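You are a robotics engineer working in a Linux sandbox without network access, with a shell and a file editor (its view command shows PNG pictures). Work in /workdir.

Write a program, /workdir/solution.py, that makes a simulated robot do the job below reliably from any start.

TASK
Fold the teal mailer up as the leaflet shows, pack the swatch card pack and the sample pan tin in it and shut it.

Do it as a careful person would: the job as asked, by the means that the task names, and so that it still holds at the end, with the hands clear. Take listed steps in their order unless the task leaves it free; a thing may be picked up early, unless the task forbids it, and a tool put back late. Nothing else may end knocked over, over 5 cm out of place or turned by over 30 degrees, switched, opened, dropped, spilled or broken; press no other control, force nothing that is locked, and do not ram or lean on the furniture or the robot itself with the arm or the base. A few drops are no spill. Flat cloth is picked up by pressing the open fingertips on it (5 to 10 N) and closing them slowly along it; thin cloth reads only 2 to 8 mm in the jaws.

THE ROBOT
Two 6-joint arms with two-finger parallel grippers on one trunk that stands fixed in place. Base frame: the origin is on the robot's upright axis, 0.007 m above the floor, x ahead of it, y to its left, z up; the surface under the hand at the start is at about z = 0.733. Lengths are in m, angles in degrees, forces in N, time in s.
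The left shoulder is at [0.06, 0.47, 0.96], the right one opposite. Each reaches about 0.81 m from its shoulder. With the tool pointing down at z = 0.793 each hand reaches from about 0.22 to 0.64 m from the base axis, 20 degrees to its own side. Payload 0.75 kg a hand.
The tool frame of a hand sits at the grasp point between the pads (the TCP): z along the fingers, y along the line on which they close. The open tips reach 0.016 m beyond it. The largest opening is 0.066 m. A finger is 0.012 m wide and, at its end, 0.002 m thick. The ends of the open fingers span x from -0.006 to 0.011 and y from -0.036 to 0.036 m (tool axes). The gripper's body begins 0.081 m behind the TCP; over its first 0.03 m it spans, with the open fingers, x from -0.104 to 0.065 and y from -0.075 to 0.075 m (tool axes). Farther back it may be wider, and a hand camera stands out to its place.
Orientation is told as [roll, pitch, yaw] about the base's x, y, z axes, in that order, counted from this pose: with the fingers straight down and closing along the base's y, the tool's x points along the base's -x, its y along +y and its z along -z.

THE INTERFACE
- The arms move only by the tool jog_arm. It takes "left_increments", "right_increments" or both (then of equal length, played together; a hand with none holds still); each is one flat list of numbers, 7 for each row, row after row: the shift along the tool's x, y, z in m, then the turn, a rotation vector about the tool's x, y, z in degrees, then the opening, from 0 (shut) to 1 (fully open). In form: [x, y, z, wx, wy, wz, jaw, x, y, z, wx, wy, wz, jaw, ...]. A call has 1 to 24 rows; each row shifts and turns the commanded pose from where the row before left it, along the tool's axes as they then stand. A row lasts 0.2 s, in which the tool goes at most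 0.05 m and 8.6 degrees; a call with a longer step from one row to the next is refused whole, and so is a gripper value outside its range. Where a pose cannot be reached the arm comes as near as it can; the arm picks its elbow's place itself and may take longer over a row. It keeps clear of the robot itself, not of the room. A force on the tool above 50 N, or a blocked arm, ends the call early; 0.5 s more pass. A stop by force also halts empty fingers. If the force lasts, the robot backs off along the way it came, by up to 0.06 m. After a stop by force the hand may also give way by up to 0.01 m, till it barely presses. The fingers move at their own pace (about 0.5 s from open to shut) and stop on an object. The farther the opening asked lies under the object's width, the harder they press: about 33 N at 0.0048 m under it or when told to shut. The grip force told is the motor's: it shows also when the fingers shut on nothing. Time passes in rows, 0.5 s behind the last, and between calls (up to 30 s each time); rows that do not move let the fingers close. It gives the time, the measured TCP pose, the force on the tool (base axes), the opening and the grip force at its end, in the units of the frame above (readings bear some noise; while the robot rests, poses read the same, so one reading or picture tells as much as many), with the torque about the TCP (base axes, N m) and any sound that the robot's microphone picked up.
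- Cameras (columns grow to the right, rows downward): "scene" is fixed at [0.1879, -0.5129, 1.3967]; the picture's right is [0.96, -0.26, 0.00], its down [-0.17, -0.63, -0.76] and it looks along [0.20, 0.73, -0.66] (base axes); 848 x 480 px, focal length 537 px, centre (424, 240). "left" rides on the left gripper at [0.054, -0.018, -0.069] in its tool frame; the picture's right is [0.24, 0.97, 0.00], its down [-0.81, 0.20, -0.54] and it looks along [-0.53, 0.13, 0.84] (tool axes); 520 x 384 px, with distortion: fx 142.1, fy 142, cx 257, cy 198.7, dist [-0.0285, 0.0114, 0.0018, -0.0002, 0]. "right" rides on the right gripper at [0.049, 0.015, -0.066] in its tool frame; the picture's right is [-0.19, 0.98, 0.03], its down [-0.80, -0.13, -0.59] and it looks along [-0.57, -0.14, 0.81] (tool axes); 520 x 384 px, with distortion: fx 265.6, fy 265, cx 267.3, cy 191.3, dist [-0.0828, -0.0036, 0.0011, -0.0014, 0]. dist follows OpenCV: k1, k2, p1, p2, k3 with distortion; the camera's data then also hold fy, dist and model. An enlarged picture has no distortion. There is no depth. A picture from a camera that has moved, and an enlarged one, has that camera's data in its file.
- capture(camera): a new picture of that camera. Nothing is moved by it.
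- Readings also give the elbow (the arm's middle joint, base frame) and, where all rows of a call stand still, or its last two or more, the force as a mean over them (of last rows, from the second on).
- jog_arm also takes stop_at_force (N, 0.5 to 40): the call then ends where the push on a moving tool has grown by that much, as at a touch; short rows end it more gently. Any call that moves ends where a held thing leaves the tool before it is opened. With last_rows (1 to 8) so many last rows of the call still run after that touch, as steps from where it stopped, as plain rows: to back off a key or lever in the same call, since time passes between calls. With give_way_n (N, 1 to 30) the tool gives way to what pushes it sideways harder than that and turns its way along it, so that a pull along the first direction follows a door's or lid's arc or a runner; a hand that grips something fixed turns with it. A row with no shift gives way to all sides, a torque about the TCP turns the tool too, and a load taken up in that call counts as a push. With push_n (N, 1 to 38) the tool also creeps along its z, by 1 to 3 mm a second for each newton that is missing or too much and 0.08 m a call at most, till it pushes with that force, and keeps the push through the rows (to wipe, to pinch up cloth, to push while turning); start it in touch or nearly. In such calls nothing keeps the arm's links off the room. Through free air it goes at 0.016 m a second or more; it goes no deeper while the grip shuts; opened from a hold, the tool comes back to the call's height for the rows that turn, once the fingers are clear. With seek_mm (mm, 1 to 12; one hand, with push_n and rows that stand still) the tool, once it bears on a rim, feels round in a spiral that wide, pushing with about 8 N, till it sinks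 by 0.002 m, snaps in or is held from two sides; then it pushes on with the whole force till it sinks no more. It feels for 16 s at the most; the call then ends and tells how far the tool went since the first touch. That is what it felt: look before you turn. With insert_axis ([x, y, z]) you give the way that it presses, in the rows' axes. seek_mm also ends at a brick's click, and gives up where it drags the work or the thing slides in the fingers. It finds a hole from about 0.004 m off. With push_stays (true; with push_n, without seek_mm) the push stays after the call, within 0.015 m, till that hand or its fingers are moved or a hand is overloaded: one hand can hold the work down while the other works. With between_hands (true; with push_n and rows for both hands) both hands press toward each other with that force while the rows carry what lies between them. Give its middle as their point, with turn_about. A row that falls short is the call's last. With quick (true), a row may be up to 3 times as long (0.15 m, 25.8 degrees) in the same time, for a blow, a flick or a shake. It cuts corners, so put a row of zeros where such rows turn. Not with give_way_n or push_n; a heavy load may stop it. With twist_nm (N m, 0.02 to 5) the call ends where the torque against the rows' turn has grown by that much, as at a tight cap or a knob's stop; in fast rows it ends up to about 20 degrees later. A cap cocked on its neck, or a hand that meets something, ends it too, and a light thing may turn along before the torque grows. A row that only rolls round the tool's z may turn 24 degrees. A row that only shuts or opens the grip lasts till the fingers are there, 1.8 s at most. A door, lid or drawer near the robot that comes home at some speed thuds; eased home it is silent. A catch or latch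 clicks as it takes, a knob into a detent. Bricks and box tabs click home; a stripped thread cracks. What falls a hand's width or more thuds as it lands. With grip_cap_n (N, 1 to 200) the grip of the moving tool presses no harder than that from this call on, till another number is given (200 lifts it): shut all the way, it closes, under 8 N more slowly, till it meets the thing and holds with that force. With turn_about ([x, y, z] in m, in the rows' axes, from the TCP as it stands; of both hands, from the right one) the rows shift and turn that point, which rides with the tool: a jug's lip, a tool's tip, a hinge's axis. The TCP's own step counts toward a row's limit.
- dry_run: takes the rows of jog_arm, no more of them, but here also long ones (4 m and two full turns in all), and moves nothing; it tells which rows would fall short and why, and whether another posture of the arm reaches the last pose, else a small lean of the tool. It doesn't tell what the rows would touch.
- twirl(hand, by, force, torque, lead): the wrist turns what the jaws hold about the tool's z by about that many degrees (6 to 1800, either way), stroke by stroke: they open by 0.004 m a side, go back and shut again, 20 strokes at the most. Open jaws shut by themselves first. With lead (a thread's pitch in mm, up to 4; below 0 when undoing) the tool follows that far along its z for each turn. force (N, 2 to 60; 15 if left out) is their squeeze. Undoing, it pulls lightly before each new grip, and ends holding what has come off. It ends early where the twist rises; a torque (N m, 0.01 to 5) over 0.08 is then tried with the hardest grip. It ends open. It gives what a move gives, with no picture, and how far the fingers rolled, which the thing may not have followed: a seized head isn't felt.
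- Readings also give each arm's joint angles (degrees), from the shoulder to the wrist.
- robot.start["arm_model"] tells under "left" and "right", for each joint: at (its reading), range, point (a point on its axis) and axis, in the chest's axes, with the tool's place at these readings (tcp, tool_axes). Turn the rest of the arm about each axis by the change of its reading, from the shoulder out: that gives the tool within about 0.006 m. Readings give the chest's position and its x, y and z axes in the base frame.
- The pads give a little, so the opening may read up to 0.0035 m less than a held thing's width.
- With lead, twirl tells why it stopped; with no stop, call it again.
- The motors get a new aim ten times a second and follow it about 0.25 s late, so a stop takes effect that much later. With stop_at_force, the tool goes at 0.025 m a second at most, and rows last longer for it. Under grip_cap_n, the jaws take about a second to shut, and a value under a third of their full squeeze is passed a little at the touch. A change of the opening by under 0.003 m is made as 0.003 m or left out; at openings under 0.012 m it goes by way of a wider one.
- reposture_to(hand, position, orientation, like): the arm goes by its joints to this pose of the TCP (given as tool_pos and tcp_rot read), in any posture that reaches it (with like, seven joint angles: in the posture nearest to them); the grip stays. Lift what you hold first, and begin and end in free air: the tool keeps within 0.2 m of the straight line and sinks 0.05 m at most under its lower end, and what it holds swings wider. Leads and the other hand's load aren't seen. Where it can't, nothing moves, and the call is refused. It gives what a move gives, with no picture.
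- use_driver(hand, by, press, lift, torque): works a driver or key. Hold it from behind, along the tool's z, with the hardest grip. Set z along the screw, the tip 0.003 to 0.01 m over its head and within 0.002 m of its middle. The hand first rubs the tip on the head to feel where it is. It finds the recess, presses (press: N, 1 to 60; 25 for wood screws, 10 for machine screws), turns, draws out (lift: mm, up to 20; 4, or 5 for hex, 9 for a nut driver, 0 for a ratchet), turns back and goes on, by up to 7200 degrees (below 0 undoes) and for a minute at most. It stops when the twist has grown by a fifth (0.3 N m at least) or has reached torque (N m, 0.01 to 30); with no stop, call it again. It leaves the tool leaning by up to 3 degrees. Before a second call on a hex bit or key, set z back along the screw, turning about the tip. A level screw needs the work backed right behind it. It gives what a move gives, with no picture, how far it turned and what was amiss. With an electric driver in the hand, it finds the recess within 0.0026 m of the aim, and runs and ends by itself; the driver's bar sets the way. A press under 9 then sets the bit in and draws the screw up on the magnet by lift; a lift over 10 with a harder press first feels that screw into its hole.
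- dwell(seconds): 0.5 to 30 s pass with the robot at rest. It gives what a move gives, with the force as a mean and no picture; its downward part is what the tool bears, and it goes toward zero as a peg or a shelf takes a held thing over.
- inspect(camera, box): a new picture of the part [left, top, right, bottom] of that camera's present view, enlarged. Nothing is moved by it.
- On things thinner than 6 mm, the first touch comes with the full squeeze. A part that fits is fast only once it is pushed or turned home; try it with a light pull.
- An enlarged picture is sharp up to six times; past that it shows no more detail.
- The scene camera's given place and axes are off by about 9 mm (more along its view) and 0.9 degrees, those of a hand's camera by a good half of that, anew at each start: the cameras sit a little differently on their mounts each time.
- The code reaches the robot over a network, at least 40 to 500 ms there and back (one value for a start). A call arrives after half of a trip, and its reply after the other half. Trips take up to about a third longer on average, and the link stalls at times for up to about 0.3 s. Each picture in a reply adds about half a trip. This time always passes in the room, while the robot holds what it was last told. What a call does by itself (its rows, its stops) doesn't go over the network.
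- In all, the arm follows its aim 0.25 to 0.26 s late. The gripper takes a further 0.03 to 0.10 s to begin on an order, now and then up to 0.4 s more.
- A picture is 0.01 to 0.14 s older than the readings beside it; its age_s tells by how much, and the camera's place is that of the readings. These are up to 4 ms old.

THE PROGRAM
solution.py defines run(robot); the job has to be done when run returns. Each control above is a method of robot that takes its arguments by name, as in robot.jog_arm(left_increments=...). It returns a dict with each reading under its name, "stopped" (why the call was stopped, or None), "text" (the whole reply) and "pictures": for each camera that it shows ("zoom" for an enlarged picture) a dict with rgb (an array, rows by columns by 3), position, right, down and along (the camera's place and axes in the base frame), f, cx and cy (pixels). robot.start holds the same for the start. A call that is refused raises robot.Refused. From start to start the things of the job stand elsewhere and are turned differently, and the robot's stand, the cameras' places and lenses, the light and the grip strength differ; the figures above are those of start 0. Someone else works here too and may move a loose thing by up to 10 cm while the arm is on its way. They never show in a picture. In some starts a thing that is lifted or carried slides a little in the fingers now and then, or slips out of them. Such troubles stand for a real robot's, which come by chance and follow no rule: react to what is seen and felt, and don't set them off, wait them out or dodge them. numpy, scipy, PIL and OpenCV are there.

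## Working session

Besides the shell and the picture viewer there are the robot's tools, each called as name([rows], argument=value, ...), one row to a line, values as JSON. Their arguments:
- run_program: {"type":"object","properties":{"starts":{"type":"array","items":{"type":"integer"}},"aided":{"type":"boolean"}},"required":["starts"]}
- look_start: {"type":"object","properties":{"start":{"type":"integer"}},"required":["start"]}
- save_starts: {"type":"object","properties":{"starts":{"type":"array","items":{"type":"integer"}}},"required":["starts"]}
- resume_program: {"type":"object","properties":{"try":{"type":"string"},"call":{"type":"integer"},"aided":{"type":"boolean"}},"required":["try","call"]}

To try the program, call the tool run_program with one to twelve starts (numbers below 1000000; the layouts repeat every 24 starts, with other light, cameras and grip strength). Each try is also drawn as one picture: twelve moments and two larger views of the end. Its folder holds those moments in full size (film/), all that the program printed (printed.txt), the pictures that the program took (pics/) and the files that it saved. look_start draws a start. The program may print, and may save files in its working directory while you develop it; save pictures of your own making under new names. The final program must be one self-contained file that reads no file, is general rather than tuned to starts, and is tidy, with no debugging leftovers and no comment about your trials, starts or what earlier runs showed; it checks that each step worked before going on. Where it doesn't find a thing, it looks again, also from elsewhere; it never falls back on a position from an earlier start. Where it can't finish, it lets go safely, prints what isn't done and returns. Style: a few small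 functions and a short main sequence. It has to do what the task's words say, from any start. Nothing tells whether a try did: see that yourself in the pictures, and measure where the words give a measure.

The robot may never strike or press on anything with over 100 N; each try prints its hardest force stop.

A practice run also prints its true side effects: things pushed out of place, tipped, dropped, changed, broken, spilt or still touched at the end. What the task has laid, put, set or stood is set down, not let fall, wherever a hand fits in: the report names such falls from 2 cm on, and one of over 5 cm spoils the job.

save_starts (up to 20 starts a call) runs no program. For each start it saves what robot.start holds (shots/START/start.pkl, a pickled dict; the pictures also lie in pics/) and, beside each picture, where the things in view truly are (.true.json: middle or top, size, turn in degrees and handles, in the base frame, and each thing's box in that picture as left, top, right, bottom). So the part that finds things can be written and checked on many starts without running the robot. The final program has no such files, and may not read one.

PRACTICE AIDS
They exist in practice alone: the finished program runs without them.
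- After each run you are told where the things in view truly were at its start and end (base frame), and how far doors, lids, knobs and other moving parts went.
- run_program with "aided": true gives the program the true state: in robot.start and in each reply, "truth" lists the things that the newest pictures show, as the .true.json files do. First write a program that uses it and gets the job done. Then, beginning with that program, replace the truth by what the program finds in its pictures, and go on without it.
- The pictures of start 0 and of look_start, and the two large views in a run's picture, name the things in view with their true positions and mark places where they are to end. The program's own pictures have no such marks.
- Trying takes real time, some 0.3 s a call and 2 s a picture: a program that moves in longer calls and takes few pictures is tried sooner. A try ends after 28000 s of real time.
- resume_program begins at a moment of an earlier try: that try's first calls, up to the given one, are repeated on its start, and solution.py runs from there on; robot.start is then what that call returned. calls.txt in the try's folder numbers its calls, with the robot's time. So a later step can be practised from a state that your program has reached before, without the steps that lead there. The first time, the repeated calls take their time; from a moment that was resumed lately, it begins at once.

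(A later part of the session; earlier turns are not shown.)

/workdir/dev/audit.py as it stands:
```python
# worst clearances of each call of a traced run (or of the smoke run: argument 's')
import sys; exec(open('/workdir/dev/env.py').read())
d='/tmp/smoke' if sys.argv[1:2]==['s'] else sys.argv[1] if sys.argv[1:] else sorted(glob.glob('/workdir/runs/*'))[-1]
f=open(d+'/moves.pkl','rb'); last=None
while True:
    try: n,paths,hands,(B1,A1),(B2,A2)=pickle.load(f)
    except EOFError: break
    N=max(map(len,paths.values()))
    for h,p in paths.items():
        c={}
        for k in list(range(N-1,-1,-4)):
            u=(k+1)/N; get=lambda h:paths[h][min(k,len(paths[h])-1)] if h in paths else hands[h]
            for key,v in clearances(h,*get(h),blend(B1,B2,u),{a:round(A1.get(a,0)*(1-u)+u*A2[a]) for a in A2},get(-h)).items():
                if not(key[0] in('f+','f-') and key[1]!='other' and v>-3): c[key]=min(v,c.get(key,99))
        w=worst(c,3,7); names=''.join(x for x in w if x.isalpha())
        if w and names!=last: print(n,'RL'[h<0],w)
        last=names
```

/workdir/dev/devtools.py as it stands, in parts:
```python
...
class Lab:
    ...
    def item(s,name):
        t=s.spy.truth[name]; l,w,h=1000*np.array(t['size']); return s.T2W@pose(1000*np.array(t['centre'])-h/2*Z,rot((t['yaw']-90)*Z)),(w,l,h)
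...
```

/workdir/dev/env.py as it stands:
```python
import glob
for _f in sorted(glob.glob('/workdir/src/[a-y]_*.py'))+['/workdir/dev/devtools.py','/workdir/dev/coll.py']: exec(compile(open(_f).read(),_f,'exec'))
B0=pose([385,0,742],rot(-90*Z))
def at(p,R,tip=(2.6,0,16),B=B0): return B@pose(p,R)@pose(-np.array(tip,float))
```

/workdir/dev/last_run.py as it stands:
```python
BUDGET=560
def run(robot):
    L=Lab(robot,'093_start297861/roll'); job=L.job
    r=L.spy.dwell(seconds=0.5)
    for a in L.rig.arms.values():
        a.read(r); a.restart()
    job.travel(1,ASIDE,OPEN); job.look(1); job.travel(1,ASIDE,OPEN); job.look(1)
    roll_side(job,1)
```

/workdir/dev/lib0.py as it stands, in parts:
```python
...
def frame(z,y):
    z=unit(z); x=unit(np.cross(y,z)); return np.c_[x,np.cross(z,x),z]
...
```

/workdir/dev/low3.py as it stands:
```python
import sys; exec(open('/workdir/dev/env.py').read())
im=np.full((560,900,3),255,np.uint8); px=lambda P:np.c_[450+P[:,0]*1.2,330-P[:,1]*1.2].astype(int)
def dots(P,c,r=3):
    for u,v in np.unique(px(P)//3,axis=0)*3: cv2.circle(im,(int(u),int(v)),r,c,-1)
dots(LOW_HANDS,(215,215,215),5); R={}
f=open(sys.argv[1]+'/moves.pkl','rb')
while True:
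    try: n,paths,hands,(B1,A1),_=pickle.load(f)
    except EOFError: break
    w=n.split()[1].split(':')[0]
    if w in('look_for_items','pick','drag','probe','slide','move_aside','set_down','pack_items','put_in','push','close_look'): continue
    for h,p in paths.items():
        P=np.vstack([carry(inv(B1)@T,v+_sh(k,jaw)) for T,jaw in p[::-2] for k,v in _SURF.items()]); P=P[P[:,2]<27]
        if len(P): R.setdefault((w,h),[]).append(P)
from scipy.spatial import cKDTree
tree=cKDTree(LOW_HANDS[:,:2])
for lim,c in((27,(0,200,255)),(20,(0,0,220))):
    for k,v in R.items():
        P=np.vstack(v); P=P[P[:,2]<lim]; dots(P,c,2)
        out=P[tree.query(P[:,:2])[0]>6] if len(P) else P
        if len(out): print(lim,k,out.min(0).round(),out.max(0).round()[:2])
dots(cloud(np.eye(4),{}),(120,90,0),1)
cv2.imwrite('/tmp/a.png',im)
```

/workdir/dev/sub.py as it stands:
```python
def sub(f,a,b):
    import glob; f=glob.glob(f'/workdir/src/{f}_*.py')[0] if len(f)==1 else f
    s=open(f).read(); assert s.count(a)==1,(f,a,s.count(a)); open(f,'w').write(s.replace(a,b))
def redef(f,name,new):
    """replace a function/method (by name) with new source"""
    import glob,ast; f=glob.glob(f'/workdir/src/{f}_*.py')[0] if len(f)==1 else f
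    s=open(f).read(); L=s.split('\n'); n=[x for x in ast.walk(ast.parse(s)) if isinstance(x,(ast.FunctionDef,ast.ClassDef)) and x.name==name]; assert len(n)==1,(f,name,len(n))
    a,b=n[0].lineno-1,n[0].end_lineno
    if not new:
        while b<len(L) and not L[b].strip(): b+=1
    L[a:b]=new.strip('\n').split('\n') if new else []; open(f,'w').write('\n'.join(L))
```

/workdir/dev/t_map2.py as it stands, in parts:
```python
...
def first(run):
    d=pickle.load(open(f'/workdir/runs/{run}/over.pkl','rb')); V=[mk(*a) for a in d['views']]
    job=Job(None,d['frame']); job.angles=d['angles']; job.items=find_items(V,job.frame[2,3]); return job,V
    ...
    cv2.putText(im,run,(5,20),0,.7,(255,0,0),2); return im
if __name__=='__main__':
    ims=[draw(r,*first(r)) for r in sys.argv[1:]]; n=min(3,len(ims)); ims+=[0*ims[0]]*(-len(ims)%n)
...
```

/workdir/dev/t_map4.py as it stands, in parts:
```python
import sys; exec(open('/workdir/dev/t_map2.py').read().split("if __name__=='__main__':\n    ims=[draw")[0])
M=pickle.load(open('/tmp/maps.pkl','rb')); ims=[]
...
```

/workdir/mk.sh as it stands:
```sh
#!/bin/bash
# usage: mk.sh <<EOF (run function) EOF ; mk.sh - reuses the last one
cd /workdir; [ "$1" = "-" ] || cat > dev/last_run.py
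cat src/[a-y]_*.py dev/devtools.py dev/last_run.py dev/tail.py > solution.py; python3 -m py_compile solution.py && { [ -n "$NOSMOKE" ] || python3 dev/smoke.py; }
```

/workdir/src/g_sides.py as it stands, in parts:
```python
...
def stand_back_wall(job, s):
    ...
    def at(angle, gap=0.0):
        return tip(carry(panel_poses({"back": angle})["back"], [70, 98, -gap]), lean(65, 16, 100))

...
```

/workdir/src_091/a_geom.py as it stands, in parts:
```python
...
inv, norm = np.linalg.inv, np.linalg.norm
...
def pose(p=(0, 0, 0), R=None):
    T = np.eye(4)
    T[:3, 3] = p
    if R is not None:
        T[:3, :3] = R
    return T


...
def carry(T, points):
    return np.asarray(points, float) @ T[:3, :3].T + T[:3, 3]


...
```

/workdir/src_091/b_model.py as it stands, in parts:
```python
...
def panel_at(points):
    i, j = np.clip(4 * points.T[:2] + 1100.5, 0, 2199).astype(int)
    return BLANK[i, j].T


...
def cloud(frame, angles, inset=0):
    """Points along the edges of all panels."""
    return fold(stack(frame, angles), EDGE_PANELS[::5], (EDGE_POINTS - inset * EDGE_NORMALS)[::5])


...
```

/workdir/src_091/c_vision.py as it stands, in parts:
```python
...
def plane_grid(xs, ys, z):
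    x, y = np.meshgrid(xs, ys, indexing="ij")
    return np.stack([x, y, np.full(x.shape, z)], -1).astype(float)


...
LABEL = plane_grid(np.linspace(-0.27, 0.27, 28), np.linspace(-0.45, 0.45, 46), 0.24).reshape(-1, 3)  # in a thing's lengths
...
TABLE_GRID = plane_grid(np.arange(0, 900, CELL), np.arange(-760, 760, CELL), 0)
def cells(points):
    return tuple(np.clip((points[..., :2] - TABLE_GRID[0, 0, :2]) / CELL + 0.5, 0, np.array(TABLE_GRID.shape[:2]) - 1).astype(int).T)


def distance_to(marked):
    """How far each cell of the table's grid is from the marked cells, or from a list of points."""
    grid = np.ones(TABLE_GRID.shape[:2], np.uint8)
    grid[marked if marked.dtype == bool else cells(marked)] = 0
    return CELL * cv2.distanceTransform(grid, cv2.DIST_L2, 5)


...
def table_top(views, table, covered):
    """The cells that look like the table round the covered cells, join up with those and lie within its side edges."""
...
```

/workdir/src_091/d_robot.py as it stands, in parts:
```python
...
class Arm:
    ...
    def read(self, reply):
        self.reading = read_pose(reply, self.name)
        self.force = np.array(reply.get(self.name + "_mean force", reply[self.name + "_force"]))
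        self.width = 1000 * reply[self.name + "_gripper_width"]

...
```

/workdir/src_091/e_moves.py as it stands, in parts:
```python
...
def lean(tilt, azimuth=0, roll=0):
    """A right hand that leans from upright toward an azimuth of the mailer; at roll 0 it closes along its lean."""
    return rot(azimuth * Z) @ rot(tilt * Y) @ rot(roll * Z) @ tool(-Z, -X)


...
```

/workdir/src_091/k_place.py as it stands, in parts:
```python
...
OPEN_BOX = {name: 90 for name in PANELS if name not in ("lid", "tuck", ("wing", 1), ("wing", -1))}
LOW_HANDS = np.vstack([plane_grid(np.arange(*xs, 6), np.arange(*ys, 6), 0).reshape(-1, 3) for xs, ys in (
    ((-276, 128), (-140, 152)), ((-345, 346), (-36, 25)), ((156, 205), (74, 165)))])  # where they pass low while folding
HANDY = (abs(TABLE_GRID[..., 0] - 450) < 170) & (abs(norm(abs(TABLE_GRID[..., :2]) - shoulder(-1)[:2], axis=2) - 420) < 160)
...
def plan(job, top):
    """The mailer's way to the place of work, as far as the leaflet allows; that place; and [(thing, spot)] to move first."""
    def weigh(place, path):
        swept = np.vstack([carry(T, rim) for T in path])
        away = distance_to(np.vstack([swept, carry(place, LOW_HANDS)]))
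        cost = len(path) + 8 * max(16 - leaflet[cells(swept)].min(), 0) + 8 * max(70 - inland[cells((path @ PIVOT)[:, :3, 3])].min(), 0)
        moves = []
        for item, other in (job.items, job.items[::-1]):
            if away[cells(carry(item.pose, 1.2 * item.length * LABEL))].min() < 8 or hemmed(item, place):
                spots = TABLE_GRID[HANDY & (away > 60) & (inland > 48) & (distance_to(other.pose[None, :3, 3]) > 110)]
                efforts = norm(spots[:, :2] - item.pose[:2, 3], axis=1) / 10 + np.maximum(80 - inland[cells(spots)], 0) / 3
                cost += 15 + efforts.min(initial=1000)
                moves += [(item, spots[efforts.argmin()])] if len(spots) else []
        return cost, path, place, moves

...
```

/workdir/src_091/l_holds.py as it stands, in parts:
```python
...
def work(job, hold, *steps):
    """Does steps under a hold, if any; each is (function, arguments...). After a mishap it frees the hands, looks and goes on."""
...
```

```bash
cd /workdir && python - <<'E'
exec(open('dev/sub.py').read())
sub('g','[70, 98, -gap]), lean(65, 16, 100))','[70, 99, -gap]), lean(62, 16, 92))')
sub('k','''LOW_HANDS = np.vstack([plane_grid(np.arange(*xs, 6), np.arange(*ys, 6), 0).reshape(-1, 3) for xs, ys in (
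    ((-276, 128), (-140, 152)), ((-345, 346), (-36, 25)), ((156, 205), (74, 165)))])  # where they pass low while folding''','''LOW_HANDS = np.vstack([plane_grid(np.arange(*xs, 6), np.arange(*ys, 6), 0).reshape(-1, 3) for xs, ys in (
    ((-276, 128), (-140, 152)), ((-345, 346), (-36, 25)))])  # where they pass low while folding''')
sub('k','''                spots = TABLE_GRID[HANDY & (away > 60) & (inland > 48) & (distance_to(other.pose[None, :3, 3]) > 110)]
''','''                spots = TABLE_GRID[HANDY & (away > 60) & (inland > 48) & (distance_to(other.pose[None, :3, 3]) > 110)]
                spots = spots[spots[:, 1] * item.pose[1, 3] > 0]  # for the hand that takes it
''')
E
cat > dev/t_spots.py <<'E'
import sys; exec(open('/workdir/dev/t_map2.py').read().split("if __name__=='__main__'")[0])
for run in sys.argv[1:]:
    job,V=first(run); z=job.frame[2,3]
    if len(job.items)<2: print(run,'items?'); continue
    cov=(panel_at(carry(inv(job.frame),TABLE_GRID))>0)|(distance_to(np.array([i.pose[:3,3] for i in job.items]))<40)
    top=table_top(V,z,cov); path,place,moves=plan(job,top); inland=distance_to(~top)
    rim=cloud(np.eye(4),{}); away=distance_to(np.vstack([carry(T,rim) for T in path]+[carry(place,LOW_HANDS)]))
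    o=[]
    for it in job.items:
        ok=HANDY&(away>60)&(inland>48)&(TABLE_GRID[...,1]*it.pose[1,3]>0); m=[sp for i,sp in moves if i is it]
        a=away[cells(carry(it.pose,1.2*it.length*LABEL))].min()
        if m: o.append('%d,%d>%d,%d in%d n%d'%(*it.pose[:2,3],*m[0][:2],inland[cells(m[0])],ok.sum()))
        elif a<8: o.append('STUCK')
    print(run[4:].replace('start',''),*o,sep=' | ',flush=True)
E
timeout 570 python dev/t_spots.py 090_start2400 089_start2400 070_start0 073_start120 072_start16 080_start48016 072_start1 072_start2 070_start3 073_start4 073_start5 072_start6 072_start7 090_start12008 072_start9 090_start14410 073_start131 072_start12 073_start133 072_start14 073_start135 073_start17 065_start18 090_start26419 093_start84548 071_start20 093_start297861 073_start142
./mk.sh <<'E'
BUDGET=560
def run(robot):
    L=Lab(robot,'093_start297861/ears'); job=L.job
    work(job, (hold_front, 1), (fold_ear, -1, "back"), (fold_ear, -1, "front"))
    work(job, (hold_front, -1), (fold_ear, 1, "back"), (fold_ear, 1, "front"), (stand_back_wall, 1), (raise_side, 1), (roll_side, 1))
E
grep CK runs/093_start297861/steps.txt
```

```text
2400 | 442,357>472,360 in169 n1781
2400
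0 | 444,362>472,368 in163 n1771
120
16 | 416,-209>472,-208 in144 n247
48016 | 415,-209>472,-208 in142 n244
1 | 360,-287>288,-288 in88 n287 | 339,251>352,392 in83 n1347
2
3 | 453,209>472,320 in201 n2007
4 | 317,-300>288,-304 in96 n557 | 420,234>472,320 in191 n1896
5 | 399,-144>480,-232 in108 n139
6 | 389,-285>472,-296 in119 n186
7 | 356,313>328,384 in86 n1748
12008 | 353,350>328,416 in143 n1858
9 | 442,251>472,328 in167 n1989
14410 | 347,137>288,336 in79 n2012
131 | 313,-301>288,-304 in72 n290
12 | 389,-313>472,-312 in128 n216 | 365,290>288,320 in96 n2012
133 | 424,-321>472,-320 in190 n518 | 406,244>472,320 in108 n786
14 | 309,-276>288,-280 in84 n332
135 | 376,-191>472,-224 in94 n129
17 | 338,188>480,352 in84 n657
18 | 362,-193>472,-208 in118 n121
26419 | 496,103>600,264 in174 n1963
84548 | 412,-199>472,-256 in86 n134 | 308,296>288,328 in81 n1995
20 | 413,-200>472,-256 in86 n134 | 307,296>288,328 in83 n1995
297861 | 507,186>600,264 in148 n1995
142 | 359,232>472,352 in231 n1820
smoke ok 152
CK fold_walls 34 t104
CK ears 306 t885
CK rears 357 t1086
CK roll 409 t1340
```

resume_program(try="093_start297861", call=306, aided=true)

```text
start 297861: the program ran to its end; ended at 1506 s after 141 calls; force stops 0; side effects: none; picture: runs/099_start297861/film.png
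truly, at the start (base frame, m): teal mailer middle [0.358, -0.025, 0.736], turned -93.0 degrees; swatch card pack middle [0.292, -0.304, 0.743], turned -6.0 degrees; teal mailer inside top [0.362, -0.025, 0.738], turned -93.0 degrees; sample pan tin middle [0.502, 0.189, 0.744], turned -78.0 degrees; teal mailer right inner wall middle [0.348, -0.201, 0.736], turned to 0.0 degrees (shut 90.0, open 0.0); teal mailer right wall top middle [0.35, -0.169, 0.736], turned to 0.0 degrees (shut 90.0, open 0.0); teal mailer right outer wall middle [0.352, -0.137, 0.736], turned to -0.0 degrees (shut 90.0, open 0.0); teal mailer right back ear middle [0.431, -0.132, 0.736], turned to 0.0 degrees (shut 90.0, open 0.0); teal mailer left front ear middle [0.285, 0.082, 0.736], turned to 0.0 degrees (shut 90.0, open 0.0); teal mailer front wall middle [0.278, -0.02, 0.736], turned to 0.0 degrees (shut 90.0, open 0.0); teal mailer left outer wall middle [0.365, 0.087, 0.736], turned to -0.0 degrees (shut 90.0, open 0.0); teal mailer left wall top middle [0.367, 0.12, 0.736], turned to -0.0 degrees (shut 90.0, open 0.0); teal mailer right lid wing middle [0.512, -0.127, 0.736], turned to 0.0 degrees (shut 90.0, open 0.0); teal mailer right front ear middle [0.273, -0.123, 0.736], turned to -0.0 degrees (shut 90.0, open 0.0); teal mailer left inner wall middle [0.368, 0.151, 0.736], turned to -0.0 degrees (shut 90.0, open 0.0); teal mailer left back ear middle [0.443, 0.073, 0.736], turned to 0.0 degrees (shut 90.0, open 0.0)
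truly, at the end (base frame, m): teal mailer middle [0.389, -0.005, 0.736], turned -90.0 degrees; swatch card pack middle [0.292, -0.304, 0.743], turned -6.0 degrees; teal mailer inside top [0.393, -0.005, 0.738], turned -90.0 degrees; sample pan tin middle [0.592, 0.268, 0.744], turned 0.0 degrees; teal mailer right lid wing middle [0.444, -0.098, 0.845], turned to 0.6 degrees (shut 90.0, open 0.0); teal mailer left inner wall middle [0.388, 0.171, 0.737], turned to -0.1 degrees (shut 90.0, open 0.0); teal mailer tuck flap middle [0.445, -0.005, 0.919], turned to -0.7 degrees (shut 90.0, open 0.0); teal mailer left wall top middle [0.388, 0.139, 0.737], turned to -0.1 degrees (shut 90.0, open 0.0); teal mailer left lid wing middle [0.443, 0.088, 0.845], turned to -0.0 degrees (shut 90.0, open 0.0); teal mailer right wall top middle [0.39, -0.086, 0.794], turned to 92.4 degrees (shut 90.0, open 0.0); teal mailer left outer wall middle [0.389, 0.107, 0.737], turned to 0.5 degrees (shut 90.0, open 0.0); teal mailer lid middle [0.443, -0.005, 0.844], turned to 0.4 degrees (shut 90.0, open 0.0); teal mailer left back ear middle [0.419, 0.078, 0.765], turned to 82.0 degrees (shut 90.0, open 0.0); teal mailer left front ear middle [0.359, 0.075, 0.765], turned to 88.8 degrees (shut 90.0, open 0.0); teal mailer right outer wall middle [0.39, -0.089, 0.766], turned to 89.5 degrees (shut 90.0, open 0.0); teal mailer right back ear middle [0.42, -0.085, 0.765], turned to 89.4 degrees (shut 90.0, open 0.0)
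truly, parts that move: teal mailer right inner wall turns from 90 (shut) to 0 (open) degrees: 0 at the start, 0 to 110.3 on the way, 86.9 at the end; teal mailer right wall top turns from 90 (shut) to 0 (open) degrees: 0 at the start, 0 to 94.8 on the way, 92.4 at the end; teal mailer right outer wall turns from 90 (shut) to 0 (open) degrees: -0 at the start, -0.4 to 90.6 on the way, 89.5 at the end; teal mailer right back ear turns from 90 (shut) to 0 (open) degrees: 0 at the start, -21.5 to 143.4 on the way, 89.4 at the end; teal mailer left front ear turns from 90 (shut) to 0 (open) degrees: 0 at the start, -21.4 to 148.6 on the way, 88.8 at the end; teal mailer front wall turns from 90 (shut) to 0 (open) degrees: 0 at the start, 0 to 144.6 on the way, 88.1 at the end; teal mailer left outer wall turns from 90 (shut) to 0 (open) degrees: -0 at the start, -0 to 0.9 on the way, 0.5 at the end; teal mailer left wall top turns from 90 (shut) to 0 (open) degrees: -0 at the start, -0.1 to -0 on the way, -0.1 at the end
```

```bash
cd /workdir && cp final_091.py solution.py; cut -c1-120 runs/099_start297861/steps.txt; ./lx 099 297861 320 325 120; ./lx 099 297861 358 363 120; ./lx 099 297861 379 382 120; python dev/audit.py runs/099_start297861 | awk '$1<392' | head -8 | cut -c1-140; python dev/low3.py runs/099_start297861 | head
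```

```text
308 work R q90 front=86 back=85 Rfe=-10 Rbe=-10 Lfe=-3 Lbe=-3
318 work L q91
328 work L q92 back=72 Lbe=82
338 work L q92 Lfe=89
345 work L q93
355 work R q89
365 work R q91 back=68 Rbe=86
375 work R q92 Rfe=88
385 work R q91 back=86
406 work R q90/91 Rout=51 Rtop=5(-3) Rinn=13(+3)
 !! 426 heard: click
433 roll_side R q90/90 back=88 Rbe=89(-3) Rout=90 Rtop=80(+10) Rinn=99
442 roll_side R q88/90 Rtop=92(-42) Rinn=87(-25)
END 447 t1506 real932
320 [fold_ear] L(-165 79 46) e(1 -1 0) F(-2 -6 3) w0 box(1 1 0 y0 t0) 
321 L(-117 78 34) e(-1 0 -1) F(-3 -6 4) w0 box(1 1 0 y0 t0) 
322 L(-51 30 34) e(-1 0 -2) F(-6 -5 4) w0 box(1 1 0 y0 t0) Lbe=138 back=72
324 L(-105 26 34) e(0 0 -2) F(-2 -5 4) w0 box(1 1 0 y0 t0) Lbe=82
325 L(-139 18 62) e(-1 -1 -4) F(4 5 -6) w0 box(1 1 0 y0 t0) 
358 R(114 87 34) e(0 -1 0) F(4 -7 4) w0 box(-1 0 0 y0 t0) 
359 R(51 38 34) e(2 -1 -1) F(5 -6 3) w0 box(-1 0 0 y0 t0) Rbe=142 back=68
361 R(105 33 34) e(0 -1 0) F(3 -6 4) w0 box(-1 0 0 y0 t0) Rbe=86
362 R(139 26 62) e(0 -1 -1) F(-5 6 -6) w0 box(-1 0 0 y0 t0) 
379 R(70 90 38) e(2 0 -1) F(5 -8 4) w0 box(-1 0 0 y0 t0) 
380 R(87 61 58) e(1 -1 -2) F(-4 7 -6) w0 box(-1 0 0 y0 t0) back=86
381 R(134 79 83) e(0 -1 -2) F(-3 5 -4) w0 box(-1 0 0 y0 t0) 
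322 fold_ear:1053 L cam/Lfe=6
353 hold_front:1542 L f-/front=-3
380 stand_back_wall:1070 R f+/Rwin=-5
27 ('stand_back_wall', 1) [170.  94.  26.] [181. 129.]
```

```bash
cd /workdir && cat final.sh && ls && diff -r src src_091 | head -150
```

```text
#!/bin/bash
python - <<'P'
import glob,re,ast
s='\n\n\n'.join(open(f).read().strip('\n') for f in sorted(glob.glob('/workdir/src/[a-y]_*.py')))+'\n'
s=re.sub(r'\n{4,}','\n\n\n',s); open('/workdir/solution.py','w').write(s)
t=ast.parse(s)
used={n.id for n in ast.walk(t) if isinstance(n,ast.Name) and isinstance(n.ctx,ast.Load)}|{n.attr for n in ast.walk(t) if isinstance(n,ast.Attribute) and isinstance(n.ctx,ast.Load)}
defs={n.name for n in ast.walk(t) if isinstance(n,(ast.FunctionDef,ast.ClassDef))}|{n.id for n in ast.walk(t) if isinstance(n,ast.Name) and isinstance(n.ctx,ast.Store)}|{a.asname or a.name for n in ast.walk(t) if isinstance(n,(ast.Import,ast.ImportFrom)) for a in n.names}|{n.arg for n in ast.walk(t) if isinstance(n,ast.arg)}
import builtins
print('unused',defs-used,'undefined',{n.id for n in ast.walk(t) if isinstance(n,ast.Name)}-defs-set(dir(builtins)),'lines',s.count('\n'),'longest',max(map(len,s.split('\n'))))
P
__pycache__
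cand_088.py
cand_091.py
dev
final.sh
final_078.py
final_091.py
lg
lx
mk.sh
pics
runs
shots
solution.py
src
src_073
src_091
st
start0
view
diff -r src/g_sides.py src_091/g_sides.py
8,9c8
<         x, y, _ = carry(poses[wall + " ear", 1], [80 + out, e * 84, -gap])
<         return tip([x, y, 34], lean(52, azimuth, 15 * e))
---
>         return tip(carry(poses[wall + " ear", 1], [80 + out, e * (83.5 + gap / 4), -gap]), lean(52, azimuth, 15 * e))
12,13c11,12
<     job.travel(s, at(now, 20, 70) @ pose(-20 * Z), 0)
<     job.go(s, at(now, 20))
---
>     job.travel(s, at(now, 18, 70) @ pose(-20 * Z), 0)
>     job.go(s, at(now, 18))
23c22
<     """Pushes the back wall upright from behind, and farther each time that the mailer has given way instead."""
---
>     """Pushes the back wall upright from behind."""
25c24
<         return tip(carry(panel_poses({"back": angle})["back"], [70, 99, -gap]), lean(62, 16, 92))
---
>         return tip(carry(panel_poses({"back": angle})["back"], [70, 98, -gap]), lean(65, 16, 100))
27,34c26,31
<     for angle in (89, 95, 101):
<         if job.angles["back"] < 82:
<             job.travel(s, at(70, 22) @ pose(-75 * Z), 0)
<             job.go(s, at(70, 22))
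<             job.go(s, [at(75), at(angle), at(86) @ pose(-20 * Z)], step=5)
<             job.go(s, at(80) @ pose(-75 * Z))
<             job.look(s, {"back": 84})
<     return job.angles["back"] > 80
---
>     job.travel(s, at(70, 22) @ pose(-75 * Z), 0)
>     job.go(s, at(70, 22))
>     job.go(s, [at(75), at(89), at(86) @ pose(-20 * Z)], step=5)
>     job.go(s, at(80) @ pose(-75 * Z))
>     job.look(s, {"back": 84})
>     return job.angles["back"] > 78
122d118
<     stand_back_wall(job, s)
diff -r src/k_place.py src_091/k_place.py
7c7
<     ((-276, 128), (-140, 152)), ((-345, 346), (-36, 25)))])  # where they pass low while folding
---
>     ((-276, 128), (-140, 152)), ((-345, 346), (-36, 25)), ((156, 205), (74, 165)))])  # where they pass low while folding
30d29
<                 spots = spots[spots[:, 1] * item.pose[1, 3] > 0]  # for the hand that takes it
```

```bash
cd /workdir && ./final.sh && cp solution.py final_100.py && rm -rf src_100 && cp -r src src_100 && cat solution.py | sed -n 1,420p
```

```text
unused {'run', '_', '__init__'} undefined {'trouble'} lines 1659 longest 140
"""Folds the teal mailer, packs the card pack and the tin in it and shuts it.

The arms and cameras are first calibrated on the flat blank, which is then slid to where both hands reach it.
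One hand holds the mailer while the other bends a crease, farther than it is to stay, since card springs back.
After each fold a jointed model of the mailer is fitted to a picture; a fold that hasn't taken is done again.
"""
import re
from collections import namedtuple
from contextlib import suppress
from functools import cache
from itertools import product, takewhile

import cv2
import numpy as np
from scipy.optimize import least_squares
from scipy.spatial.transform import Rotation

# ---------------------------------------------------------------- geometry (mm and degrees throughout)

X, Y, Z = np.eye(3)
DOWN = np.diag([-1.0, 1.0, -1.0])
inv, norm = np.linalg.inv, np.linalg.norm


def unit(v):
    return np.asarray(v, float) / max(norm(v), 1e-12)


def cos(deg):
    return np.cos(np.radians(deg))


def sin(deg):
    return np.sin(np.radians(deg))


def atan2(y, x):
    return np.degrees(np.arctan2(y, x))


def wrap(deg, period=360):
    return (deg + period / 2) % period - period / 2


def rot(vector):
    """Rotation matrix of a rotation vector."""
    return cv2.Rodrigues(np.radians(np.asarray(vector, float)))[0]


def rotvec(R):
    return np.degrees(Rotation.from_matrix(R).as_rotvec())


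def pose(p=(0, 0, 0), R=None):
    T = np.eye(4)
    T[:3, 3] = p
    if R is not None:
        T[:3, :3] = R
    return T


def nudge(six):
    """Pose of a shift and a rotation vector."""
    return pose(six[:3], rot(six[3:6]))


def laid(x, y, yaw, z):
    """Pose of a thing that lies on the table."""
    return pose([x, y, z], rot(yaw * Z))


def place_of(T):
    return np.array([*T[:2, 3], atan2(T[1, 0], T[0, 0])])


def carry(T, points):
    return np.asarray(points, float) @ T[:3, :3].T + T[:3, 3]


def blend(A, B, s):
    return pose(A[:3, 3] + s * (B[:3, 3] - A[:3, 3]), A[:3, :3] @ rot(s * rotvec(A[:3, :3].T @ B[:3, :3])))


# ---------------------------------------------------------------- the arms' kinematics

UPPER_ARM, FOREARM, WRIST_TO_TCP = np.array([59.55, 0, 300]), 300.0, 199.7
FLANGE = np.array([[0, 0, 1.0], [0, 1, 0], [-1, 0, 0]])


def shoulder(side):
    """side is +1 for the right arm and -1 for the left one."""
    return np.array([60.0, -470.0 * side, 960.0])


def forward(side, q):
    R = rot(side * q[0] * Z) @ rot(q[1] * Y)
    elbow = shoulder(side) + R @ UPPER_ARM
    R = R @ rot((q[2] - 90) * Y)
    wrist = elbow + R[:, 0] * FOREARM
    R = R @ rot(side * q[3] * X) @ rot(q[4] * Y) @ rot(side * q[5] * X)
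    return pose(wrist + R[:, 0] * WRIST_TO_TCP, R @ FLANGE)


def inverse(side, T):
    d = T[:3, 3] - T[:3, 2] * WRIST_TO_TCP - shoulder(side)
    upper = norm(UPPER_ARM)
    span = min(norm(d), upper + FOREARM - 1e-3)
    at_shoulder, at_wrist = (np.degrees(np.arccos((a * a + span * span - b * b) / (2 * a * span)))
                             for a, b in ((upper, FOREARM), (FOREARM, upper)))
    heading, rise = atan2(d[1], d[0]), atan2(d[2], norm(d[:2]))
    pitch, dip = 90 - rise - at_shoulder - atan2(UPPER_ARM[0], UPPER_ARM[2]), at_wrist - rise
    R = (rot(heading * Z) @ rot(dip * Y)).T @ T[:3, :3] @ FLANGE.T
    return np.array([side * heading, pitch, dip + 90 - pitch, side * atan2(R[1, 0], -R[2, 0]),
                     atan2(norm(R[1:, 0]), R[0, 0]), side * atan2(R[0, 1], R[0, 2])])


def read_pose(reply, name):
    R = Rotation.from_euler("xyz", reply[name + "_tcp_rot"], degrees=True).as_matrix()
    return pose(1000 * np.array(reply[name + "_tool_pos"]), R @ DOWN)


# ---------------------------------------------------------------- the mailer: x to its right, y to its lid, z up

CARD = 3.0


def build_panels():
    """name -> (parent, a point of the crease, the way out from it, outline), all on the flat blank."""
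    def both(half):
        return half + [(-x, y) for x, y in half[::-1]]

    ear = [(80, 54.8), (124, 54.8), (127, 58), (127, 92), (102, 106.5), (80, 107.8)]
    wing = [(72, 113), (80, 114), (90, 118.5), (100, 127), (110, 138.5), (120.5, 153.5), (120.5, 185.5), (72, 202.7)]
    tuck = [(67.3, 209.3), (67.3, 242), (65.8, 249.7), (61.4, 256.1), (55, 260.5), (47.3, 262)]
    panels = {
        "base": (None, (0, 0), (0, 0), both([(83.3, -51.5), (83.3, 51.5)])),
        "front": ("base", (0, -51.5), (0, -1), both([(4, -99), (9, -103), (11, -109.3), (80, -109.3), (80, -51.5)])),
        "back": ("base", (0, 51.5), (0, 1), both([(80, 51.5), (80, 109.4)])),
        "lid": ("back", (0, 109.4), (0, 1), both([(72, 109.4), (72, 209.3)])),
        "tuck": ("lid", (0, 209.3), (0, 1), both(tuck)),
    }
    for s in (1, -1):
        for name, parent, x, outline in (
                ("front ear", "front", 80, [(x, -y) for x, y in ear[::-1]]),
                ("back ear", "back", 80, ear),
                ("wing", "lid", 72, wing),
                ("outer", "base", 83.3, [(83.3, -52.8), (141.3, -52.8), (141.3, 52.8), (83.3, 52.8)]),
                ("top", ("outer", s), 141.3, [(141.3, -48.7), (148.1, -48.5), (148.1, 48.5), (141.3, 48.7)]),
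                ("inner", ("top", s), 148.1, [(148.1, -48.5), (203, -45.7), (203, 45.7), (148.1, 48.5)])):
            panels[name, s] = (parent, (s * x, 0), (s, 0), [(s * u, v) for u, v in outline[::s]])
    return {name: (parent, np.array([*at, CARD / 2]), np.array([*out, 0.0]), np.array(outline, float))
            for name, (parent, at, out, outline) in panels.items()}


PANELS = build_panels()


def panel_poses(angles):
    """Where each panel of the flat blank is carried to in the mailer's frame, for these crease angles."""
    poses = {}
    for name, (parent, at, out, _) in PANELS.items():
        R = rot(angles.get(name, 0) * np.array([out[1], -out[0], 0]))
        poses[name] = poses[parent] @ pose(at - R @ at, R) if parent else np.eye(4)
    return poses


def inside(outline, points):
    x, y = points[..., :1], points[..., 1:2]
    (x0, y0), (x1, y1) = outline.T, np.roll(outline, -1, 0).T
    return (((y0 > y) != (y1 > y)) & (x < x0 + (y - y0) * (x1 - x0) / (y1 - y0 + 1e-12))).sum(-1) % 2 == 1


def on_blank(points):
    return np.any([inside(outline, points) for *_, outline in PANELS.values()], 0)


def rim_samples(outline, pitch):
    """Points along an anticlockwise outline, with their outward normals."""
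    points, normals = [], []
    for a, b in zip(outline, np.roll(outline, -1, 0)):
        count = int(norm(b - a) / pitch)
        for k in range(count):
            points.append([*(a + (b - a) * (k + 0.5) / count), 0])
            normals.append(unit([b[1] - a[1], a[0] - b[0], 0]))
    return np.array(points), np.array(normals)


def blank_rim():
    points, normals = map(np.vstack, zip(*(rim_samples(outline, 5) for *_, outline in PANELS.values())))
    free = ~on_blank(points + 6 * normals) & ~((abs(points[:, 0]) > 200) & (abs(points[:, 1]) < 14))
    return points[free] + CARD * Z, normals[free]


RIM, RIM_NORMALS = blank_rim()


def draw_blank():
    """The flat blank in cells of a quarter mm: 0 beside it, else the number of the panel."""
    numbers = np.zeros((2200, 2200), np.uint8)
    for k, (*_, outline) in enumerate(PANELS.values()):
        cv2.fillPoly(numbers, [np.int32(4 * outline[:, ::-1] + 1100.5)], k + 1)
    return numbers


BLANK = draw_blank()


def panel_at(points):
    i, j = np.clip(4 * points.T[:2] + 1100.5, 0, 2199).astype(int)
    return BLANK[i, j].T


EDGE_PANELS, EDGE_POINTS, EDGE_NORMALS = map(np.array, zip(*(
    (k, point + z * Z, normal) for z in (0, CARD) for k, (*_, outline) in enumerate(PANELS.values())
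    for point, normal in zip(*rim_samples(outline, 5)))))
CORNER_PANELS, CORNERS = map(np.array, zip(*(
    (k, (*corner, CARD / 2)) for k, (*_, outline) in enumerate(PANELS.values())
    for a, b in zip(outline, np.roll(outline, -1, 0)) for corner in np.linspace(a, b, 1 + int(norm(b - a) / 35), endpoint=False))))


def fold(poses, panels, points):
    """Carries points of the flat blank along with their panels."""
    return np.einsum("nij,nj->ni", poses[panels, :3, :3], points) + poses[panels, :3, 3]


def stack(frame, angles):
    return frame @ np.array(list(panel_poses(angles).values()))


def cloud(frame, angles, inset=0):
    """Points along the edges of all panels."""
    return fold(stack(frame, angles), EDGE_PANELS[::5], (EDGE_POINTS - inset * EDGE_NORMALS)[::5])


def cast(poses, rays):
    """How far along rays from the origin the mailer is first met, and whether it is teal there."""
    depth, teal = np.full(len(rays), np.inf), np.zeros(len(rays), bool)
    for k, back in enumerate(inv(poses)):
        eye, way = back[:3, 3], rays @ back[:3, :3].T
        enter, leave = np.sort((np.array([[0], [CARD]]) - eye[2]) / (way[:, 2] + 1e-9), 0)
        t = np.array([enter, np.clip(1.01, enter, leave), leave])
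        met = panel_at(eye + t[..., None] * way)
        t = np.where((met == k + 1) & (t > 0), t, np.inf).min(0)
        teal, depth = np.where(t < depth, met[0] > 0, teal), np.minimum(t, depth)
    return depth, teal


def visible_edges(poses):
    """Where teal is seen to end from the origin: the panels, the points on the flat blank, and the ways along and out."""
    at = fold(poses, EDGE_PANELS, EDGE_POINTS)
    along = fold(poses, EDGE_PANELS, EDGE_POINTS + np.cross(Z, EDGE_NORMALS)) - at
    out = np.cross(at, along)
    out /= norm(out, axis=1, keepdims=True)
    depth, teal = (v.reshape(4, -1) for v in cast(poses, np.vstack([at + d * out for d in (-2, -0.3, 0.3, 2)])))
    seen = (depth[1:3].min(0) > 0.985) & (teal[0] == teal[1]) & (teal[1] != teal[2]) & (teal[2] == teal[3])
    return EDGE_PANELS[seen], EDGE_POINTS[seen], along[seen], np.where(teal[:1].T, out, -out)[seen]


# ---------------------------------------------------------------- pictures

class View:
    """A picture with its lens model and the camera's pose."""

    def __init__(self, picture):
        self.lens = picture
        u, _, v = np.linalg.svd(np.c_[picture["right"], picture["down"], picture["along"]])
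        self.told = self.pose = pose(1000 * np.array(picture["position"]), u @ v)
        self.rgb = cv2.GaussianBlur(picture["rgb"].astype(np.float32), (0, 0), 0.8)
        red, cyan = self.rgb[..., 0], self.rgb[..., 1:].mean(2)
        self.teal = (cyan - red) / (cyan + 15) > 0.2
        self.dark = (self.rgb.max(2) < 70) & ~self.teal
        bright = self.rgb.max(2)
        drab = np.uint8((2 * bright - self.rgb.min(2) < 0.6 * np.percentile(bright[::4, ::4], 90)) & ~self.teal)
        self.robot = cv2.dilate(cv2.erode(drab, np.ones((7, 7))), np.ones((11, 11))) > 0
        self.card = np.where(self.robot, 0, np.where(self.teal, 1, -1)).astype(np.float32)  # yes, no or hidden
        self.size = np.array(self.teal.shape[::-1])

    def pixels(self, local):
        """Pixels of points in the camera's frame, and which of them are in the picture."""
        nearest = norm(local[:, :2], axis=1) * self.lens["f"] / (0.62 * norm(self.size)) + 1  # of what is in view
        xy = local[:, :2] / np.maximum(local[:, 2], nearest)[:, None]
        seen = local[:, 2] > nearest
        if "dist" in self.lens:
            k1, k2, p1, p2, _ = self.lens["dist"]
            x, y = xy.T
            r2 = x * x + y * y
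            seen &= r2 < 4
            gain = 1 + k1 * r2 + k2 * r2 ** 2
            xy = np.c_[x * gain + 2 * p1 * x * y + p2 * (r2 + 2 * x * x),
                       y * gain + 2 * p2 * x * y + p1 * (r2 + 2 * y * y)]
        uv = xy * [self.lens["f"], self.lens.get("fy", self.lens["f"])] + [self.lens["cx"] - 0.5, self.lens["cy"] - 0.5]
        return uv, seen & (uv > 3).all(1) & (uv < self.size - 4).all(1)

    def project(self, points):
        return self.pixels(carry(inv(self.pose), points))

    def sample(self, image, uv, seen):
        """The image's values at these pixels, and zero where they aren't seen."""
        u, v = np.where(seen[:, None], uv + 0.5, 0).astype(int).T
        return (image[v, u].T * seen).T

    def evidence(self):
        """+1 on teal card, -1 on anything else, 0 where the robot may be in the way."""
        return np.where(self.teal, 1.0, np.where(self.dark, 0.0, -1.0))

    def profiles(self, local, tangents, normals, reach):
        """Colours across model edges (camera frame): pixels, image normals, offsets, colours, which are seen."""
        uv, seen = self.pixels(local)
        along = self.pixels(local + tangents)[0] - uv
        across = np.c_[along[:, 1], -along[:, 0]] / (norm(along, axis=1, keepdims=True) + 1e-9)
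        across *= np.sign(((self.pixels(local + normals)[0] - uv) * across).sum(1))[:, None]
        offsets = np.arange(-reach, reach + 0.1, 0.5)
        grid = np.clip(uv[:, None] + across[:, None] * offsets[:, None], -10, 2000).astype(np.float32)
        colours = cv2.remap(self.rgb, grid[..., 0], grid[..., 1], cv2.INTER_LINEAR, borderMode=cv2.BORDER_REPLICATE)
        return uv, across, offsets, colours, seen


def plane_grid(xs, ys, z):
    x, y = np.meshgrid(xs, ys, indexing="ij")
    return np.stack([x, y, np.full(x.shape, z)], -1).astype(float)


def match_rim(view, blank, reach):
    """Finds the flat blank's rim (blank: its pose in the camera's frame) within reach pixels of where it should be."""
    turn = blank[:3, :3].T
    uv, across, offsets, colours, found = view.profiles(
        carry(blank, RIM), np.cross(Z, RIM_NORMALS) @ turn, RIM_NORMALS @ turn, reach + 5)
    around = (cv2.dilate(view.teal.astype(np.uint8), np.ones((21, 21))) > 0) & ~view.teal & ~view.dark
    teal, table = np.median(view.rgb[view.teal][::7], 0), unit(np.median(view.rgb[around][::3], 0))
    axis = teal - table * (teal @ table)
    level = colours @ axis / (axis @ teal)
    drop = level[:, :-2] - level[:, 2:]
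    rows, k = np.arange(len(RIM)), 8 + drop[:, 8:-8].argmax(1)
    window = np.arange(-5, 6)
    weight = np.maximum(drop[rows[:, None], k[:, None] + window] - 0.3 * drop[rows, k][:, None], 0)
    shift = offsets[k + 1] + 0.5 * (weight @ window) / (weight.sum(1) + 1e-9)
    found &= (level[rows, k - 7] > 0.4) & (level[rows, k + 9] < 0.25) & (colours[rows, k + 9].max(1) > 80)
    return found, (uv + across * shift[:, None])[found], across[found]


def fit_blank(view, blank, doubt):
    """Pose of the flat blank in the camera's frame with its covariance, from a guess up to doubt degrees off."""
    if view.teal.sum() < 1500:
        return None
    guess = inv(view.pose) @ blank
    probes = carry(guess, np.vstack([RIM[::2] + d * RIM_NORMALS[::2] for d in (-18, -6, 6, 18)]))
    expected, evidence = np.where(on_blank(carry(inv(guess), probes)), 1, -1), view.evidence()

    def agreement(turn):
        uv, seen = view.pixels(probes @ turn.T)
        return (view.sample(evidence, uv, seen) * expected - 0.5 * seen).sum()

    steps = np.arange(-doubt, doubt + 0.1, max(1.0, doubt / 7))
    fit = pose(R=max((rot([a, b, 0]) for a in steps for b in steps), key=agreement)) @ guess
    for reach in (12, 8, 4, 2):
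        found, uv, across = match_rim(view, fit, reach)
        if found.sum() < 70:
            return None
        result = least_squares(lambda v: ((view.pixels(carry(nudge(v) @ fit, RIM[found]))[0] - uv) * across).sum(1),
                               np.zeros(6), loss="cauchy", f_scale=reach / 4, max_nfev=12)
        fit = nudge(result.x) @ fit
    if np.median(abs(result.fun)) > 0.45:
        return None
    return fit, inv(result.jac.T @ result.jac + 1e-6 * np.eye(6))


def match_edges(view, poses, reach):
    """Seeks the edges of the mailer (poses: its panels' in the camera's frame) within reach pixels.

    Gives (panels, points, pixels, image normals) of those found, how far off each was, and how many were missed."""
    panels, points, along, out = visible_edges(poses)
    uv, across, offsets, colours, seen = view.profiles(fold(poses, panels, points), along, out, reach + 4)
    grid = np.clip(uv[:, None] + across[:, None] * offsets[:, None], -10, 2000).astype(np.float32)
    card = cv2.remap(view.card, grid[..., 0], grid[..., 1], cv2.INTER_NEAREST)
    ends = card[:, 6:-10] - card[:, 7:-9] == 2
    rows, k = np.arange(len(uv)), 8 + np.where(ends, abs(offsets[8:-8]), np.inf).argmin(1)
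    seen &= card[:, abs(offsets) <= 2].all(1) & (norm(uv - view.size / 2, axis=1) < 1.2 * view.lens["f"])
    found = seen & ends.any(1)
    window = colours[rows[:, None], k[:, None] + np.arange(-6, 5)]
    step = window[:, :1] - window[:, -1:]
    share = np.clip(((window - window[:, -1:]) * step).sum(2) / ((step ** 2).sum(2) + 1), 0, 1)
    shift = offsets[k] - 3.25 + 0.5 * share.sum(1)
    return (panels[found], points[found], (uv + across * shift[:, None])[found], across[found]), shift[found], (seen & ~found).sum()


def coverage(view, corners):
    """How many more pixels of the mailer's silhouette (corners: its panels' in the camera's frame) are teal than are not."""
    uv = np.int32(np.clip(view.pixels(corners)[0] + 0.5, -3000, 3000))
    low, high = np.clip([uv.min(0), uv.max(0)], 0, view.size - 1)
    card = view.card[low[1]:high[1] + 1, low[0]:high[0] + 1]
    mask = np.zeros(card.shape, np.uint8)
    for k in range(len(PANELS)):
        cv2.fillPoly(mask, [np.int32(uv[CORNER_PANELS == k] - low)], 1)
    return (mask * card).sum()


def climb(score, v, free, steps):
    """Raises a score by stepping the free entries of v."""
    best = score(v)
    for step in steps:
        before = None
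        while best != before:
            before = best
            for change in np.vstack([step * np.eye(len(v))[free], -step * np.eye(len(v))[free]]):
                if (value := score(v + change)) > best:
                    best, v = value, v + change
    return v


def search_mailer(views, angles, guesses, table):
    """The mailer's rough pose: the one, from the best of some guesses (x, y, yaw), that covers the teal in the pictures."""
    def score(v):
        return sum(coverage(view, carry(inv(view.pose) @ laid(*v, table), corners)) / view.lens["f"] ** 2 for view in views)

    corners = fold(stack(np.eye(4), angles), CORNER_PANELS, CORNERS)
    best = sorted(guesses, key=score)[-15:]
    return laid(*max((climb(score, np.array(v, float), range(3), (16, 8, 4, 2, 1)) for v in best), key=score), table)


def track_mailer(views, frame, angles):
```

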